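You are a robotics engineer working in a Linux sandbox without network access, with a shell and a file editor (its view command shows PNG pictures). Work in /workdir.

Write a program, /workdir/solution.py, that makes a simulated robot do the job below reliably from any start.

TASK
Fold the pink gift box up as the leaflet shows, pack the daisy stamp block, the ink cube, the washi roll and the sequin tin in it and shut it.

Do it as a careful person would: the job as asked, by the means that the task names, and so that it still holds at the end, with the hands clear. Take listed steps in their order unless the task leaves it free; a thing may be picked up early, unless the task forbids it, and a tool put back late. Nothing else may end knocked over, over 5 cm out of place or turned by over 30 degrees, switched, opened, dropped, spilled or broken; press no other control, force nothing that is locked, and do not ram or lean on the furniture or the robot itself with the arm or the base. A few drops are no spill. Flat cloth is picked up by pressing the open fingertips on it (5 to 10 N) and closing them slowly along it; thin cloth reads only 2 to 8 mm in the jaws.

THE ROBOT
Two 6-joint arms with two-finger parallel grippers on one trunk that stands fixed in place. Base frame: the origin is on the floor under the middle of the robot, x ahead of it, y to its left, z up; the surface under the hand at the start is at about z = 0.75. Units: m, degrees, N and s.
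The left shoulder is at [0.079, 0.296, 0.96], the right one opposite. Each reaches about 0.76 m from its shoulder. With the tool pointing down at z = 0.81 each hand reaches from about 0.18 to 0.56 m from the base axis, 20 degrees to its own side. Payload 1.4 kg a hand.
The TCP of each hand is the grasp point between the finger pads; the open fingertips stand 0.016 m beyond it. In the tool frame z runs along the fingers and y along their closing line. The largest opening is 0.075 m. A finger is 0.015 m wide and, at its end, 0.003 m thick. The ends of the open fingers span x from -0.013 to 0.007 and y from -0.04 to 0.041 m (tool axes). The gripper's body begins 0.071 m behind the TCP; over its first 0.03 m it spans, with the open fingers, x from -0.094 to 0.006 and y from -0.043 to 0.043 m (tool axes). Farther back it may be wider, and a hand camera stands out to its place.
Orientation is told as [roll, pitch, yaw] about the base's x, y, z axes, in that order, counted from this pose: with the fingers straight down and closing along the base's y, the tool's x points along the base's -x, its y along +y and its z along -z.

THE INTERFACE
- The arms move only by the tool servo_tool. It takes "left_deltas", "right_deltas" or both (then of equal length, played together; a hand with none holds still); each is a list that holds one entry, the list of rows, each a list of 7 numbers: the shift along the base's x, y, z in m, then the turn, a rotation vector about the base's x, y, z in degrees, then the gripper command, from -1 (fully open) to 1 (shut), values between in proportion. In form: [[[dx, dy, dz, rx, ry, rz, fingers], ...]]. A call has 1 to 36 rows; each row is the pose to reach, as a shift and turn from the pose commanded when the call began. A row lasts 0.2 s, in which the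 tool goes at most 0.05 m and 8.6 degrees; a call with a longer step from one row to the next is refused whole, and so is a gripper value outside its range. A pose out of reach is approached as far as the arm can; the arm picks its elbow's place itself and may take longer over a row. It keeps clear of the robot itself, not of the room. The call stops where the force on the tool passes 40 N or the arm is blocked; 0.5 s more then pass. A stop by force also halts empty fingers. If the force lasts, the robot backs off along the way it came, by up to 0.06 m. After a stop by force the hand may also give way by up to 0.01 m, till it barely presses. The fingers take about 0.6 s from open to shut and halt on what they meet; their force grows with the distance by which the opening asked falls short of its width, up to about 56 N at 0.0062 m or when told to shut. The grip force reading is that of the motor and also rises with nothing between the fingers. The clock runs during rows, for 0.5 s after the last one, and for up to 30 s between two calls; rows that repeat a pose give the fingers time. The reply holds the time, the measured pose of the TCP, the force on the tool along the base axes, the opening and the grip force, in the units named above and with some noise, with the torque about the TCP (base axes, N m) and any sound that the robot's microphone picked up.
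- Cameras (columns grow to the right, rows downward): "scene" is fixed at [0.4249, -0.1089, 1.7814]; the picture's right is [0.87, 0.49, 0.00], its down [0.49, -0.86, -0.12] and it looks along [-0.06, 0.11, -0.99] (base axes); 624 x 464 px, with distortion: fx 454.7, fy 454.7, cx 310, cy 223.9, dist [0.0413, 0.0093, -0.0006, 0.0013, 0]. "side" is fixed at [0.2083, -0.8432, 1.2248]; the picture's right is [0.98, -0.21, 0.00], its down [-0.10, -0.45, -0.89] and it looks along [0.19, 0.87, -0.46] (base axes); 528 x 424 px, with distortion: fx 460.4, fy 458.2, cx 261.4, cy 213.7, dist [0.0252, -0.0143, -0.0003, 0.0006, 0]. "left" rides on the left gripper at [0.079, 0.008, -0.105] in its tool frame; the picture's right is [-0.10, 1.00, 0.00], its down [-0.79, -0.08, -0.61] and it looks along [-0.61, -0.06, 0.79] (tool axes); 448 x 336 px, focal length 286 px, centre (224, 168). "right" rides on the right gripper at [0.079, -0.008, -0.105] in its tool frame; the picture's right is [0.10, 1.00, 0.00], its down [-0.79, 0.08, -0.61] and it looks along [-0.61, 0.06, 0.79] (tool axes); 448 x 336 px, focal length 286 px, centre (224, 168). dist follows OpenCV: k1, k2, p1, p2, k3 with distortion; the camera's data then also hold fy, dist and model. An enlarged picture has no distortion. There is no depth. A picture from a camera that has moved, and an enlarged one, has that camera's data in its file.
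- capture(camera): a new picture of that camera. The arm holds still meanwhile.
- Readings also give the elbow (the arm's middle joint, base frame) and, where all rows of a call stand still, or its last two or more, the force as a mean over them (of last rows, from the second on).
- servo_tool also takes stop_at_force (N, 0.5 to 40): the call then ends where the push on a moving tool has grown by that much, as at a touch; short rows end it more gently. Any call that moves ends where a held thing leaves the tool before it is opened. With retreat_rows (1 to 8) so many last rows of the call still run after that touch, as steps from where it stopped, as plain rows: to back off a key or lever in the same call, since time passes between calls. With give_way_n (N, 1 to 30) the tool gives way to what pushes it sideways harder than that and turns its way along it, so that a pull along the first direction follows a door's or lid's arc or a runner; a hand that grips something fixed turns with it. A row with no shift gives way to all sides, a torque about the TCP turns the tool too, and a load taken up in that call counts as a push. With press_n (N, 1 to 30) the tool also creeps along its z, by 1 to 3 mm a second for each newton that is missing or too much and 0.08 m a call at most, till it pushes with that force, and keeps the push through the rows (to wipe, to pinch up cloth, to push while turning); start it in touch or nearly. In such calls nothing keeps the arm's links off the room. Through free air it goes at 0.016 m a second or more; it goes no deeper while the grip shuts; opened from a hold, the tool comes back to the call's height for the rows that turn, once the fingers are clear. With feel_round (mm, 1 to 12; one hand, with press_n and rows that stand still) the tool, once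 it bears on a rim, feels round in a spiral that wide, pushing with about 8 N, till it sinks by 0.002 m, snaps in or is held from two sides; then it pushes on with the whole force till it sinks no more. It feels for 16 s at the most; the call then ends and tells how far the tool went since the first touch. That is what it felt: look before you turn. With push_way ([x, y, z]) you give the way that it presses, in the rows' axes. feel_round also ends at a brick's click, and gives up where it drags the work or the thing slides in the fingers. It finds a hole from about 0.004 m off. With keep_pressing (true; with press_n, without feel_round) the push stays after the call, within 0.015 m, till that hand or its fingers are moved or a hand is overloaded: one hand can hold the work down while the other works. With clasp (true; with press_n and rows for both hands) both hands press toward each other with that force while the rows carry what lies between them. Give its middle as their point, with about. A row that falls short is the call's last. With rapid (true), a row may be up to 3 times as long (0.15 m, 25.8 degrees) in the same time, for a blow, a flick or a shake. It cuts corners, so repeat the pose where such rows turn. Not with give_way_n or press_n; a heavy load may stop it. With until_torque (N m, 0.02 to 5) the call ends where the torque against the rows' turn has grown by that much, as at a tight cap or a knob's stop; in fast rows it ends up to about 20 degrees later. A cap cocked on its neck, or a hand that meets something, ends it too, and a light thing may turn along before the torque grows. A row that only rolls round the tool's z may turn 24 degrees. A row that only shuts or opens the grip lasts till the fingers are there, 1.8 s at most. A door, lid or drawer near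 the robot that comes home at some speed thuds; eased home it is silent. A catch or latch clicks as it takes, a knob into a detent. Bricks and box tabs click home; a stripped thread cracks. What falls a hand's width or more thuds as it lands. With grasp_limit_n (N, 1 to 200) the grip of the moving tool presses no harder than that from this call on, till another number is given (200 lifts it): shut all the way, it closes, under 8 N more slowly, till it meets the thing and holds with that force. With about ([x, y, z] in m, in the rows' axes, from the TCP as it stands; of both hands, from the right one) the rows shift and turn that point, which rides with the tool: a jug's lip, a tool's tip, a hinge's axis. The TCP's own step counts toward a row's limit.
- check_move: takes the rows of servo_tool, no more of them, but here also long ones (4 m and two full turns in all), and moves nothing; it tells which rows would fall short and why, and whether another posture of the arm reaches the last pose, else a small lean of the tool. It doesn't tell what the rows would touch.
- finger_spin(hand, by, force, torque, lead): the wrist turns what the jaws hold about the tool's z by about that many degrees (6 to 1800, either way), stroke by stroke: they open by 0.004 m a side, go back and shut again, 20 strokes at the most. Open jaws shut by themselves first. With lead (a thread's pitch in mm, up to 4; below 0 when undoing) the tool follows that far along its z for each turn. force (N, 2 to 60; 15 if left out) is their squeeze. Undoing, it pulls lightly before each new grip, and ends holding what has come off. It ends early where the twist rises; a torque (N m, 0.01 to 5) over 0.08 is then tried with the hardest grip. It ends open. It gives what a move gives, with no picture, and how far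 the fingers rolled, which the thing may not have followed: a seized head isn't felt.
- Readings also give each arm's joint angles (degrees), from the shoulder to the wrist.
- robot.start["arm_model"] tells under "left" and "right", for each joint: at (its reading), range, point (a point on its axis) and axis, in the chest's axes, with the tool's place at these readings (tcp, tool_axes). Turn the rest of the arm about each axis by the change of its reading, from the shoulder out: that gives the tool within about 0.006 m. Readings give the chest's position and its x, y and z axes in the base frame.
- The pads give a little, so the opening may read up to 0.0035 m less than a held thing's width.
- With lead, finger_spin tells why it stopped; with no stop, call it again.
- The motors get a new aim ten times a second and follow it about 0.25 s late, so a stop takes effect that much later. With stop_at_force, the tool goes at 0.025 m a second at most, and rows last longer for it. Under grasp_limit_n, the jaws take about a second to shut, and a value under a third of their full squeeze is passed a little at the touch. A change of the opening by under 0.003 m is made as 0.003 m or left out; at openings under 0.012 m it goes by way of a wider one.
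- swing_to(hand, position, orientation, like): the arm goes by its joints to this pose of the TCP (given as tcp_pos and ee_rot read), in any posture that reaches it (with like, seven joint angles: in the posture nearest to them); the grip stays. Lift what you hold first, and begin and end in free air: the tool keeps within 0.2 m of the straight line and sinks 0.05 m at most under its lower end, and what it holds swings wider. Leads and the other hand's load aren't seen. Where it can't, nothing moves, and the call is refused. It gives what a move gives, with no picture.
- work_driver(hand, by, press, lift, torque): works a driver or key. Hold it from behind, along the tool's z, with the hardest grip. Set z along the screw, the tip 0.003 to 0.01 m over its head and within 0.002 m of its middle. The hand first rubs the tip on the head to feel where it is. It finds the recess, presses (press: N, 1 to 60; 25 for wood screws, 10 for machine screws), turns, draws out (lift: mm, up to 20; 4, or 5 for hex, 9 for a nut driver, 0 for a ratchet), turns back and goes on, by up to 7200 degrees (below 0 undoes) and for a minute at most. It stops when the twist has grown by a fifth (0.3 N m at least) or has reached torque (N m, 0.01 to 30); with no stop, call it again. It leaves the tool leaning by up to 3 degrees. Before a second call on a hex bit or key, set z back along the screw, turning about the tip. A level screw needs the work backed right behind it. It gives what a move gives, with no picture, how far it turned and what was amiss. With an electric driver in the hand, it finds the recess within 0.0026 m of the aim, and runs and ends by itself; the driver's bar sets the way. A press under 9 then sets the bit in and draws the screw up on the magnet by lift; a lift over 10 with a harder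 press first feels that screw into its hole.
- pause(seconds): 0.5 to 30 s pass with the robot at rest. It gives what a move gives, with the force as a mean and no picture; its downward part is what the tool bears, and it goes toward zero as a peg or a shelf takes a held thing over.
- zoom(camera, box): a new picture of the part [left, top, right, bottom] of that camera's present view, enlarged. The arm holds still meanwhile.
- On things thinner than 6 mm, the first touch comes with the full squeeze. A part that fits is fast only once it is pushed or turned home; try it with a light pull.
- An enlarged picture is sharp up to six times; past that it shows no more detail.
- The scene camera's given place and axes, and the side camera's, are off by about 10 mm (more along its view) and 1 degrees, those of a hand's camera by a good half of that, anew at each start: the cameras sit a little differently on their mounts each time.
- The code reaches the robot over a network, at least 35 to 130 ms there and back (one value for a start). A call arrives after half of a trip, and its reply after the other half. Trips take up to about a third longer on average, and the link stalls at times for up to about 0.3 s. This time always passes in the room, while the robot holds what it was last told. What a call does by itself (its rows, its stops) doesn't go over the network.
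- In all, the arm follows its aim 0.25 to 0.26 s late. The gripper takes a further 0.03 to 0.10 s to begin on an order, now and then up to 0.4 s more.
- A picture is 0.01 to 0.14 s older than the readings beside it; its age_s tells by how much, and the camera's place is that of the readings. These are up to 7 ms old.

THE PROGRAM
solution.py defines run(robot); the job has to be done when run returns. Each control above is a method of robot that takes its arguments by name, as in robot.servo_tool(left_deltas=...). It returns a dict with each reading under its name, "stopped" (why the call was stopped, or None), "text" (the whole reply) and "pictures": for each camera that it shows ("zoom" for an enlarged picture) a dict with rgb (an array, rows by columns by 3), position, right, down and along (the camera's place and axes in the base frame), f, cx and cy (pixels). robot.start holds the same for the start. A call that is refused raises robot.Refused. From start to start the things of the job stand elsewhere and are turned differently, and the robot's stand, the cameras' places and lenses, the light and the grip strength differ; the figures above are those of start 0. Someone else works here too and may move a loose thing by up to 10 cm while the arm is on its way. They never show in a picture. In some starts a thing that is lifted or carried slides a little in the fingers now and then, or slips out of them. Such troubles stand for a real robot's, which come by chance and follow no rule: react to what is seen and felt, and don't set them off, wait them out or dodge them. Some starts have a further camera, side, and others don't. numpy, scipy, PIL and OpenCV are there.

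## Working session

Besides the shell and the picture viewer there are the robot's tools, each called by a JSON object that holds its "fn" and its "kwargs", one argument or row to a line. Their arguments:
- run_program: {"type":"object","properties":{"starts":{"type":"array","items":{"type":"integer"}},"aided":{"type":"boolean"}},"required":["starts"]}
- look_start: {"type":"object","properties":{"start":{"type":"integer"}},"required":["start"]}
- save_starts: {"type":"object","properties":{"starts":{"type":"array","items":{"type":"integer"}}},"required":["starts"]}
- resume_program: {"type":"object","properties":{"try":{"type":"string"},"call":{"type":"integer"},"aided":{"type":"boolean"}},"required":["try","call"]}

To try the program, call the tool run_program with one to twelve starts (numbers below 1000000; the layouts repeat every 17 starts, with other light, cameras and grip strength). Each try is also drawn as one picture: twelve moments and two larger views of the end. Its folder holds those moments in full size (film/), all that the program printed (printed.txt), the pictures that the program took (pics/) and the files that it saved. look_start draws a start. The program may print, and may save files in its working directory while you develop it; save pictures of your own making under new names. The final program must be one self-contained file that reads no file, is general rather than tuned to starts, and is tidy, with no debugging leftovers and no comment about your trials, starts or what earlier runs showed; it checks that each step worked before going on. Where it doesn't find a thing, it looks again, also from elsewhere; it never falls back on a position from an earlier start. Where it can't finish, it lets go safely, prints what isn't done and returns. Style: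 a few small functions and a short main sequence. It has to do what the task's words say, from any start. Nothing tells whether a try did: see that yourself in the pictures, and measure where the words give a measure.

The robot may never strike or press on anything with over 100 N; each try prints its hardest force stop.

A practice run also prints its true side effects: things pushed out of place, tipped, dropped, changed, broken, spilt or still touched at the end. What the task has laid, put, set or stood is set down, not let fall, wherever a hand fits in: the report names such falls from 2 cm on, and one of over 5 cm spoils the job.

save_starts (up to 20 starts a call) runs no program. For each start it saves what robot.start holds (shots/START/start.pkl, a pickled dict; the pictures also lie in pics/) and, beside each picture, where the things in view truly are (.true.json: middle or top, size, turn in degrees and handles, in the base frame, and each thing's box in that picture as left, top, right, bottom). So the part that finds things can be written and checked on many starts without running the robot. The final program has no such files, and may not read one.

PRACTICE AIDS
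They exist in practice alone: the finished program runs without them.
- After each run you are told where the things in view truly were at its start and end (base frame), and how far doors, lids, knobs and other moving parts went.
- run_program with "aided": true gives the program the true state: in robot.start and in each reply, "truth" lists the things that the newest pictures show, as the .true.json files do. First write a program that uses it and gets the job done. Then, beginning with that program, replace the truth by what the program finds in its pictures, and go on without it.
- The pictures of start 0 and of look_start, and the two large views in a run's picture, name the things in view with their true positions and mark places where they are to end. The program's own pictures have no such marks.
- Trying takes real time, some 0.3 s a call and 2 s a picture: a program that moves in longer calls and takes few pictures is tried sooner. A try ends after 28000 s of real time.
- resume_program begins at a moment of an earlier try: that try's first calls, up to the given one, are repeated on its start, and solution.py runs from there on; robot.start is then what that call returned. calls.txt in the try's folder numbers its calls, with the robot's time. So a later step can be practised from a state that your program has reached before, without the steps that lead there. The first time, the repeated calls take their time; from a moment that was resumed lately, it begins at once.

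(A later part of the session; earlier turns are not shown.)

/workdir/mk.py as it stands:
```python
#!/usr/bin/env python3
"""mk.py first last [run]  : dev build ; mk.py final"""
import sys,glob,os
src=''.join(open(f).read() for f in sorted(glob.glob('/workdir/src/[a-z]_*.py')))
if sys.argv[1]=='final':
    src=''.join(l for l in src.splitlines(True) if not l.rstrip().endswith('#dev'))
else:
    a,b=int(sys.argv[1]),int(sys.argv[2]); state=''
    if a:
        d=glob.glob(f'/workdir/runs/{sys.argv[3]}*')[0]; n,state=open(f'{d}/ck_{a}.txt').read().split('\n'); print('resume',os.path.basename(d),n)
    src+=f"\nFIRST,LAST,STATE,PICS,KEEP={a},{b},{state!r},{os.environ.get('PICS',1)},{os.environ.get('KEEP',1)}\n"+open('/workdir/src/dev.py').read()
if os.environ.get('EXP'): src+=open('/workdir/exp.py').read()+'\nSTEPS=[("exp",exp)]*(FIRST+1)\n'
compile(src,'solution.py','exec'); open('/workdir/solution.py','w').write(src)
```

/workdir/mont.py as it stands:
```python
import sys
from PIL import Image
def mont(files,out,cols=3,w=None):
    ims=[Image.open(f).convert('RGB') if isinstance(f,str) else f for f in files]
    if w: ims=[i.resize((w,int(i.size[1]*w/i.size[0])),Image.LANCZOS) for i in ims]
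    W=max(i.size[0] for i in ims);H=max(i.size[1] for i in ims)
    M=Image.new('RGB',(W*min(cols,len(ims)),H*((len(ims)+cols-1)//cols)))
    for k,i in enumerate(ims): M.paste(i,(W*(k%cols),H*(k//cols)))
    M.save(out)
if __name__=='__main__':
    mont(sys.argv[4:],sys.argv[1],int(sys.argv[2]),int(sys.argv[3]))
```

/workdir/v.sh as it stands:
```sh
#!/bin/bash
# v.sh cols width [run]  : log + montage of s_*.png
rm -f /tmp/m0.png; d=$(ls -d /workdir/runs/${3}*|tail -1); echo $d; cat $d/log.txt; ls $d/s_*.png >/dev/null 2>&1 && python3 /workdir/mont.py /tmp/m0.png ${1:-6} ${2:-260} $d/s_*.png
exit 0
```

{"fn": "resume_program", "kwargs": {
  "try": "072_start9",
  "call": 540,
  "aided": true
}}

```text
start 9: the program ran to its end; ended at 1176 s after 29 calls; force stops 0; side effects: kit ink is still touched; picture: runs/075_start9/film.png
truly, at the start (base frame, m): pink gift box middle [0.398, -0.153, 0.751], turned -177.0 degrees; daisy stamp block middle [0.499, 0.195, 0.768], turned -88.0 degrees; pink gift box inside top [0.398, -0.155, 0.753], turned -177.0 degrees; ink cube middle [0.497, 0.115, 0.768], turned -98.0 degrees; washi roll middle [0.409, 0.198, 0.768], turned 88.0 degrees; sequin tin middle [0.407, 0.118, 0.767], turned -82.0 degrees; order board middle [0.453, 0.156, 0.754], turned -92.0 degrees; pink gift box right front ear middle [0.272, -0.047, 0.751], turned to -0.0 degrees (shut 90.0, open 0.0); pink gift box right side middle [0.278, -0.16, 0.751], turned to 0.0 degrees (shut 90.0, open 0.0); pink gift box front wall middle [0.392, -0.043, 0.751], turned to -0.0 degrees (shut 90.0, open 0.0); pink gift box wall top middle [0.391, -0.015, 0.751], turned to -0.0 degrees (shut 90.0, open 0.0); pink gift box inner wall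 middle [0.389, 0.012, 0.751], turned to 0.0 degrees (shut 90.0, open 0.0); pink gift box right back ear middle [0.284, -0.27, 0.751], turned to 0.0 degrees (shut 90.0, open 0.0); pink gift box back wall middle [0.404, -0.264, 0.751], turned to -0.0 degrees (shut 90.0, open 0.0); pink gift box left front ear middle [0.513, -0.035, 0.751], turned to -0.0 degrees (shut 90.0, open 0.0); pink gift box left side middle [0.519, -0.147, 0.751], turned to 0.0 degrees (shut 90.0, open 0.0)
truly, at the end (base frame, m): pink gift box middle [0.394, -0.153, 0.751], turned 180.0 degrees; daisy stamp block middle [0.353, -0.187, 0.763], turned 179.0 degrees; pink gift box inside top [0.394, -0.154, 0.753], turned 180.0 degrees; ink cube middle [0.496, 0.113, 0.828], turned -98.0 degrees; washi roll middle [0.409, 0.197, 0.768], turned 88.0 degrees; sequin tin middle [0.407, 0.117, 0.767], turned -82.0 degrees; order board middle [0.453, 0.156, 0.754], turned -92.0 degrees; pink gift box wall top middle [0.395, -0.069, 0.8], turned to 81.7 degrees (shut 90.0, open 0.0); pink gift box front wall middle [0.395, -0.066, 0.776], turned to 89.5 degrees (shut 90.0, open 0.0); pink gift box lid flap middle [0.393, -0.421, 0.873], turned to 70.3 degrees (shut 90.0, open 0.0); pink gift box inner wall middle [0.395, -0.073, 0.777], turned to 97.4 degrees (shut 90.0, open 0.0); pink gift box right lid wing middle [0.303, -0.346, 0.832], turned to 95.5 degrees (shut 90.0, open 0.0); pink gift box left side middle [0.491, -0.153, 0.776], turned to 88.9 degrees (shut 90.0, open 0.0); pink gift box lid middle [0.393, -0.353, 0.814], turned to -0.9 degrees (shut 90.0, open 0.0); pink gift box right side middle [0.298, -0.152, 0.776], turned to 89.8 degrees (shut 90.0, open 0.0); pink gift box left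 lid wing middle [0.483, -0.347, 0.832], turned to 97.2 degrees (shut 90.0, open 0.0)
truly, parts that move: pink gift box right front ear turns from 90 (shut) to 0 (open) degrees: -0 at the start, -0 to 89.6 on the way, 89.6 at the end; pink gift box right side turns from 90 (shut) to 0 (open) degrees: 0 at the start, 0 to 89.9 on the way, 89.8 at the end; pink gift box front wall turns from 90 (shut) to 0 (open) degrees: -0 at the start, -0 to 89.5 on the way, 89.5 at the end; pink gift box wall top turns from 90 (shut) to 0 (open) degrees: -0 at the start, -0 to 81.7 on the way, 81.7 at the end; pink gift box inner wall turns from 90 (shut) to 0 (open) degrees: 0 at the start, 0 to 97.4 on the way, 97.4 at the end; pink gift box right back ear turns from 90 (shut) to 0 (open) degrees: 0 at the start, 0 to 86.9 on the way, 86.9 at the end; pink gift box back wall turns from 90 (shut) to 0 (open) degrees: -0 at the start, -0 to 30.3 on the way, 29.5 at the end; pink gift box left front ear turns from 90 (shut) to 0 (open) degrees: -0 at the start, -0 to -0 on the way, -0 at the end
```

```bash
cd /workdir && ./v.sh 4 380
```

```text
/workdir/runs/075_start9
cheat [ 387.3 -155.4] -1.0 front:90 top:82 inner:97 back:30 flap:70 fs:89 ffe:77 fbe:87 fw:97 ns:90 nfe:90 nbe:87 nw:96
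daisy stamp block [490.1 193.5  13. ] [485.  193.7   0. ] [array([488.6, 197.2,  18.5])]
took l [486 192  11] e [ 1 -2 -2] F [-1  0  2] Ty0.0 o45/13 box [-4  6  0  1  0] fs:89 fw:97 flap:70 front:90 inner:97 nbe:87 nw:96 top:82
down l [-48 -29   6] e [-6  3 -1] F [1 1 7] Ty-0.0 o45/13 box [-5  5  0  1  0] back:30 fbe:86 ns:90
ink cube [486.2 115.7  13. ] [480.9 114.8   0. ] [array([486.3, 117.2,  18.5])]
took l [481 114  10] e [ 0 -1 -3] F [0 0 3] Ty0.1 o34/10 box [-5  5  0  1  0] 
IK short left 4 [ 48.5  62.6  41.   46.6  79.1 -24.4]
IK short left 9 [ 49.6  62.9  41.   44.4  77.9 -27.3]
IK short left 15 [ 50.7  63.3  41.   42.1  76.7 -30.2]
IK short left 21 [ 51.8  63.7  41.   39.8  75.5 -33.1]
FAILED exp Stuck('the left hand cannot reach') 
```

```bash
cd /workdir && ls && wc -l src/*.py exp.py mk.py off.py
```

```text
exp.py
kin.py
kin2.py
lib0.py
lib1.py
mk.py
mont.py
off.py
pics
runs
shots
solution.py
src
src_hook
start0
v.sh
vis0.py
   74 src/a_geom.py
  258 src/b_arm.py
   69 src/c_box.py
  278 src/d_eye.py
   71 src/dev.py
  423 src/e_steps.py
   34 exp.py
   13 mk.py
   37 off.py
 1257 total
```

```bash
cd /workdir && cat src/a_geom.py src/b_arm.py
```

```text
"""Fold the pink gift box, pack the four craft things in it and shut it.

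Lengths are in mm, angles in degrees, forces in N. The world frame is the robot's
base frame lifted to the table top.
"""
import re

import cv2
import numpy as np
from numpy.linalg import inv, norm
from scipy.optimize import least_squares
from scipy.spatial.transform import Rotation

X, Y, Z = np.eye(3)
DOWN = np.diag([-1.0, 1.0, -1.0])


class Stuck(Exception):
    """A step cannot be carried out."""


# ---------------------------------------------------------------- geometry

def world(metres):
    return np.array(metres) * 1000 - 750 * Z


def turn(axis, degrees):
    return cv2.Rodrigues(np.asarray(axis, float) * np.radians(degrees))[0]


def rotvec(R):
    return np.degrees(Rotation.from_matrix(R).as_rotvec())


def pose(at=(0, 0, 0), R=np.eye(3)):
    T = np.eye(4)
    T[:3, :3], T[:3, 3] = R, at
    return T


def about(point, axis, degrees):
    R = turn(axis, degrees)
    return pose(point - R @ point, R)


def nudge(x):
    return pose(x[:3], turn(x[3:], 1))


def between(A, B):
    """Shift and rotation vector that lead from pose A to pose B."""
    return np.r_[B[:3, 3] - A[:3, 3], rotvec(B[:3, :3] @ A[:3, :3].T)]


def advance(A, step):
    return pose(A[:3, 3] + step[:3], turn(step[3:], 1) @ A[:3, :3])


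def apply(T, points):
    return np.asarray(points, float) @ T[:3, :3].T + T[:3, 3]


def sin(degrees):
    return np.sin(np.radians(degrees))


def cos(degrees):
    return np.cos(np.radians(degrees))


def stated_pose(picture):
    axes = np.c_[picture["right"], picture["down"], picture["along"]]
    return pose(world(picture["position"]), Rotation.from_matrix(axes).as_matrix())


# ---------------------------------------------------------------- the arms

JOINTS = [0, 1, 3, 4, 5, 6]
STIFFNESS = np.radians([80, 80, 80, 10, 10, 10]) * 1000  # N mm per degree
FRICTION = np.array([0.37, 0.31, 0.33, 0.8, 0.85, 0.9])  # degrees that a joint trails
FRICTION_PER_LEVER = np.array([0, 2.33, 2.3, 5, 5, 0]) / 1000
SAG_PER_LEVER = np.array([0, 2.5, 0, 9, 13, 0]) / 1000
FLEX = np.array([0.06, 0.05, 0.05, 0.9, 1, 0.9]) / 1000  # degrees per N mm that the readings miss
BACKLASH = 0.11
MOST_LEAD = 30  # degrees by which a push may turn the commanded pose
# Spread of what is calibrated: joint zeros, joint gains, arm base, camera mount.
ERROR_SPREAD = np.r_[[1.5] * 3, [4] * 3, [0.5] * 6, [20] * 3, [1.5] * 3, [0.5] * 6]
TIPS = pose(16 * Z)


def in_short_steps(last, rows):
    steps = []
    for goal, fingers in rows:
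        step = between(last, goal)
        n = int(max(norm(step[:3]) / 48, norm(step[3:]) / 8.2)) + 1
        steps += [(advance(last, step * (k + 1) / n), fingers) for k in range(n)]
        last = goal
    return steps


class Arm:
    """A soft arm, steered by where its fingertips truly are.

    Moves are given in `frame`. They lead the point between the fingertips or, with
    finger = 1 or -1, the tip on that side of the tool's y.
    """

    def __init__(self, robot, name):
        self.robot, self.name, self.reply = robot, name, robot.start
        model, chest = robot.start["arm_model"][name], world(robot.start["chest position"])
        self.home, ranges, points, axes = (np.array(model[key])[JOINTS]
                                           for key in ("at", "range", "point", "axis"))
        self.low, self.high = ranges.T
        self.low[2] = 38  # a straighter elbow does not follow its commands
        self.points, self.axes = points * 1000 + chest, axes / norm(axes, axis=1)[:, None]
        tool_axes = Rotation.from_matrix(np.transpose(model["tool_axes"])).as_matrix()
        self.tool = self.command = pose(np.array(model["tcp"]) * 1000 + chest, tool_axes)
        self.mount = inv(self.tool) @ stated_pose(robot.start["pictures"][name])
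        self.errors, self.frame = np.zeros(len(ERROR_SPREAD)), np.eye(4)
        self.q, self.way, self.trim = self.home.copy(), np.zeros(6), np.zeros(6)
        self.gap, self.finger, self.push = 75.0, 0, np.zeros(3)
        self.rows, self.last_row, self.squeeze, self.adrift, self.other = [], (self.tool, -1), 25, False, None

    def chain(self, q):
        """The TCP as the robot reads it, and each joint's place and axis."""
        T, points, axes = np.eye(4), [], []
        for point, axis, angle in zip(self.points, self.axes, q - self.home):
            points.append(apply(T, point))
            axes.append(T[:3, :3] @ axis)
            T = T @ about(point, axis, angle)
        return T @ self.tool, np.array(points), np.array(axes)

    def torques(self, q, point, force):
        T, points, axes = self.chain(q)
        return (axes * np.cross(apply(T, point) - points, force)).sum(1)

    def true_tool(self, q, way=0, errors=None):
        e = self.errors if errors is None else errors
        slack = SAG_PER_LEVER * self.torques(q, (-44, 0, -120), -Z) - BACKLASH * way
        q = q + slack + e[:6] + e[6:12] * np.radians(q - self.home)
        return pose(400 * X) @ nudge(e[12:18]) @ pose(-400 * X) @ self.chain(q)[0]

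    def true_camera(self, q, way, errors):
        return self.true_tool(q, way, errors) @ nudge(errors[18:]) @ self.mount

    def solve(self, goal, q, true=True):
        """Joint readings that bring the TCP to the goal, and what is then missing."""
        low, high = (self.low + 3, self.high - 3) if true else (self.low - 30, self.high + 30)
        for _ in range(40):
            T, points, axes = self.chain(q)
            miss = between(self.true_tool(q) if true else T, goal) * [1, 1, 1, 2, 2, 2]
            if norm(miss) < 0.03:
                break
            J = np.c_[np.radians(np.cross(axes, T[:3, 3] - points)), 2 * axes].T
            for joint in (2, 5, 3, 0):
                step = np.linalg.solve(J.T @ J + 0.003 * np.eye(6), J.T @ miss)
                if q[joint] == (high if step[joint] > 0 else low)[joint]:
                    J[:, joint] = 0
            step /= max(1, abs(step).max() / 15)
            q = np.clip(q + step, low, high)
        return q, norm(miss)

    def reaches(self, T):
        return self.solve(T @ inv(TIPS), self.home)[1] < 1

    def first_reachable(self, frame, points, turns):
        """The first of the turns in which the fingertips reach all points."""
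        for R in turns:
            if all(self.reaches(frame @ pose(at, R)) for at in points):
                return R
        raise Stuck(f"the {self.name} hand cannot reach")

    def read(self, key):
        return np.array(self.reply[f"{self.name}_{key}"])

    def joints(self):
        R = Rotation.from_euler("xyz", self.read("ee_rot"), degrees=True).as_matrix() @ DOWN
        return self.solve(pose(world(self.read("tcp_pos")), R), self.read("joint angles")[JOINTS], False)[0]

    def opening(self):
        return self.read("opening") * 1000

    def led(self):
        return TIPS @ pose(self.finger * self.gap / 2 * Y)

    def aim(self, q=None):
        return inv(self.frame) @ self.true_tool(self.q if q is None else q) @ self.led()

    def at(self):
        return self.aim(self.joints() - FLEX * self.load())[:3, 3]

    def load(self):
        torques = self.torques(self.q, self.led()[:3, 3], self.push)
        return torques / max(1, norm(torques * (1 / STIFFNESS + FLEX) @ self.chain(self.q)[2]) / MOST_LEAD)

    def queue(self, q, grip=None):
        """Add a row that leads the joints by their friction and by the push that is wanted."""
        self.way = np.clip(self.way + 12 * (q - self.q), -1, 1)
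        self.trim *= np.exp(-abs(q - self.q) / 6)
        self.q = q
        lead = self.friction() * self.way + self.trim + self.load() * (1 / STIFFNESS + FLEX)
        goal = self.chain(np.clip(q + lead, self.low + 1, self.high - 1))[0]
        self.rows.append((goal, np.clip(1 - (self.gap if grip is None else grip) / 37.5, -1, 1)))

    def friction(self):
        return FRICTION + FRICTION_PER_LEVER * abs(self.torques(self.q, (-44, 0, -131), -Z))

    def plan(self, at=None, R=None, gap=None, push=None, grip=None, pace=12, rows=1):
        """Queue a straight move; what is left out stays. `grip` is an opening asked short of `gap`."""
        first, gap0, push0 = self.aim(), self.gap, self.push
        step = between(first, pose(first[:3, 3] if at is None else at, first[:3, :3] if R is None else R))
        gap = gap0 if gap is None else gap
        push = push0 if push is None else self.frame[:3, :3] @ push
        n = int(np.ceil(max(rows, norm(step[:3]) / pace, norm(step[3:]) / min(pace / 2.5, 8),
                            abs(gap - gap0) / min(pace, 20), norm((push - push0) / [1.2, 1.2, 4]))))
        for t in np.arange(1, n + 1) / n:
            self.gap, self.push = gap0 + (gap - gap0) * t, push0 + (push - push0) * t
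            q, miss = self.solve(self.frame @ advance(first, step * t) @ inv(self.led()), self.q)
            if miss > 2: log('IK short', self.name, round(miss), q)  #dev
            if miss > 15:
                raise Stuck(f"the {self.name} hand cannot reach")
            self.queue(q, grip)
        return self

    def play(self, squeeze=25):
        """Send the queued rows. Where something leaves the grip, note it and go on."""
        rows, self.rows, self.squeeze, stops = self.rows, [], squeeze, 0
        while rows:
            rows = in_short_steps(self.command, rows)
            part, self.last_row = rows[:36], rows[-1]
            deltas = [np.r_[between(self.command, T) / [1e3, 1e3, 1e3, 1, 1, 1], fingers].tolist()
                      for T, fingers in part]
            self.other.reply, before = self.reply, self.command
            self.reply = self.robot.servo_tool(**{f"{self.name}_deltas": [deltas]}, grasp_limit_n=squeeze)
            remarks(self.reply)  #dev
            self.command, done = part[-1][0], len(part)
            if self.reply["stopped"] or "out of reach" in self.reply["text"]:
                done, stops = int(re.search(r"rows? (\d+)|$", self.reply["text"])[1] or done), stops + 1
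                self.recover([before, *(T for T, _ in part)][done - 1:done + 1])
                if stops > 3 or not re.search("left the tool|blocked", self.reply["text"]):
                    self.q, self.push, self.way, self.trim = self.joints(), 0 * Z, np.zeros(6), np.zeros(6)
                    self.last_row = self.command, part[done - 1][1]
                    raise Stuck(f"the {self.name} arm was held up")
                done -= 1
            self.other.reply, rows = self.reply, rows[done:]

    def recover(self, step):
        """A stop sets both arms' commands to where they stood; the moving one has run on a little since."""
        first, last = (self.solve(T, self.q, False)[0] for T in step)
        run_on = np.clip(1.25 * (last - first), -self.friction(), self.friction()) * bool(self.reply["stopped"])
        self.command, self.adrift = self.chain(self.joints() - run_on)[0], True
        if self.reply["stopped"]:
            other = self.other
            other.command, other.adrift, other.rows = other.chain(other.joints())[0], True, [other.last_row]
            other.reply, reply = self.reply, self.reply
            other.play(other.squeeze)
            self.reply = reply

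    def go(self, *args, squeeze=25, **kwargs):
        self.plan(*args, **kwargs).play(squeeze)

    def follow(self, at, R=None, gap=None, more=0, least=-8, most=8):
        """A short move that pushes harder, within limits, as far as the card has kept the fingers from their aim."""
        axes = self.frame[:3, :3]
        levers = np.array([self.torques(self.q, self.led()[:3, 3], axis) for axis in axes.T])
        give = np.radians(levers / STIFFNESS) @ levers.T + np.eye(3)
        push = self.push @ axes + more + np.linalg.solve(give, self.aim()[:3, 3] - self.at())
        self.go(at, R, gap, np.clip(push, least, most), rows=2)

    def settle(self, within=1.2):
        """Trim away what friction has left between the aim and the readings."""
        for _ in range(3):
            if norm(self.at() - self.aim()[:3, 3]) < within:
                break
            miss, friction = self.q - self.joints(), self.friction()
            held = friction * self.way + self.trim + miss
            off = abs(miss) > [0.05, 0.05, 0.07, 0.12, 0.15, 0.3]
            self.way = np.where(off, np.sign(miss), self.way)
            trim = np.where(held * self.way > 0.6 * friction, held, 0.85 * friction * self.way)
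            self.trim = np.where(off, np.clip(trim - friction * self.way, -friction, friction), self.trim)
            self.go()

    def swing(self, q, height):
        """Queue a move through free air, joint by joint, that stays above a height."""
        first = self.q
        n = int(abs(q - first).max() / 5) + 2
        for t in np.arange(1, n + 1) / n:
            self.queue(self.raised(first + (q - first) * (0.5 - cos(180 * t) / 2), height))

    def raised(self, q, height):
        T = self.true_tool(q)
        return self.solve(pose(max(0, height - (T @ TIPS)[2, 3]) * Z) @ T, q)[0]

    def rise(self, height):
        """Go up into free air. After a stop the commanded pose is unknown, so it is set anew there."""
        self.push = 0 * Z
        self.swing(self.raised(self.q, height), -50)
        if self.adrift:
            self.play()
            self.reply = self.robot.swing_to(
                hand=self.name, position=(self.command[:3, 3] / 1000 + 0.75 * Z).tolist(),
                orientation=Rotation.from_matrix(self.command[:3, :3] @ DOWN).as_euler("xyz", degrees=True).tolist(),
                like=self.read("joint angles").tolist())
            remarks(self.reply)  #dev
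            self.adrift = False

    def travel(self, frame, at, R, gap, finger=0, height=100):
        """Rise, cross over at a safe height and come down to a pose in a new frame."""
        self.rise(height)
        self.frame, self.gap, self.finger = frame, gap, finger
        q, miss = self.solve(frame @ pose(at, R) @ inv(self.led()), self.home)
        if miss > 15:
            raise Stuck(f"the {self.name} hand cannot reach")
        self.swing(self.raised(q, height), height)
        self.plan().go(at, R, rows=2)

    def park(self):
        self.rise(200)
        self.gap = 75
        self.swing(np.array([-50, 10, 90, 75, 90, 0]), 150)
        self.play()

    def touch(self):
        """Come down until the fingers bear, and take where they stand as the aim."""
        for _ in range(15):
            self.go(self.aim()[:3, 3] - 3 * Z)
            if _ > 6: log('touch', self.at(), self.aim()[:3, 3], self.read('ft_force'))  #dev
            if self.read("ft_force")[2] > 2 and self.at()[2] - self.aim()[2, 3] > 4:
                self.q = self.joints()
                return
        raise Stuck("the fingers found nothing to bear on")
```

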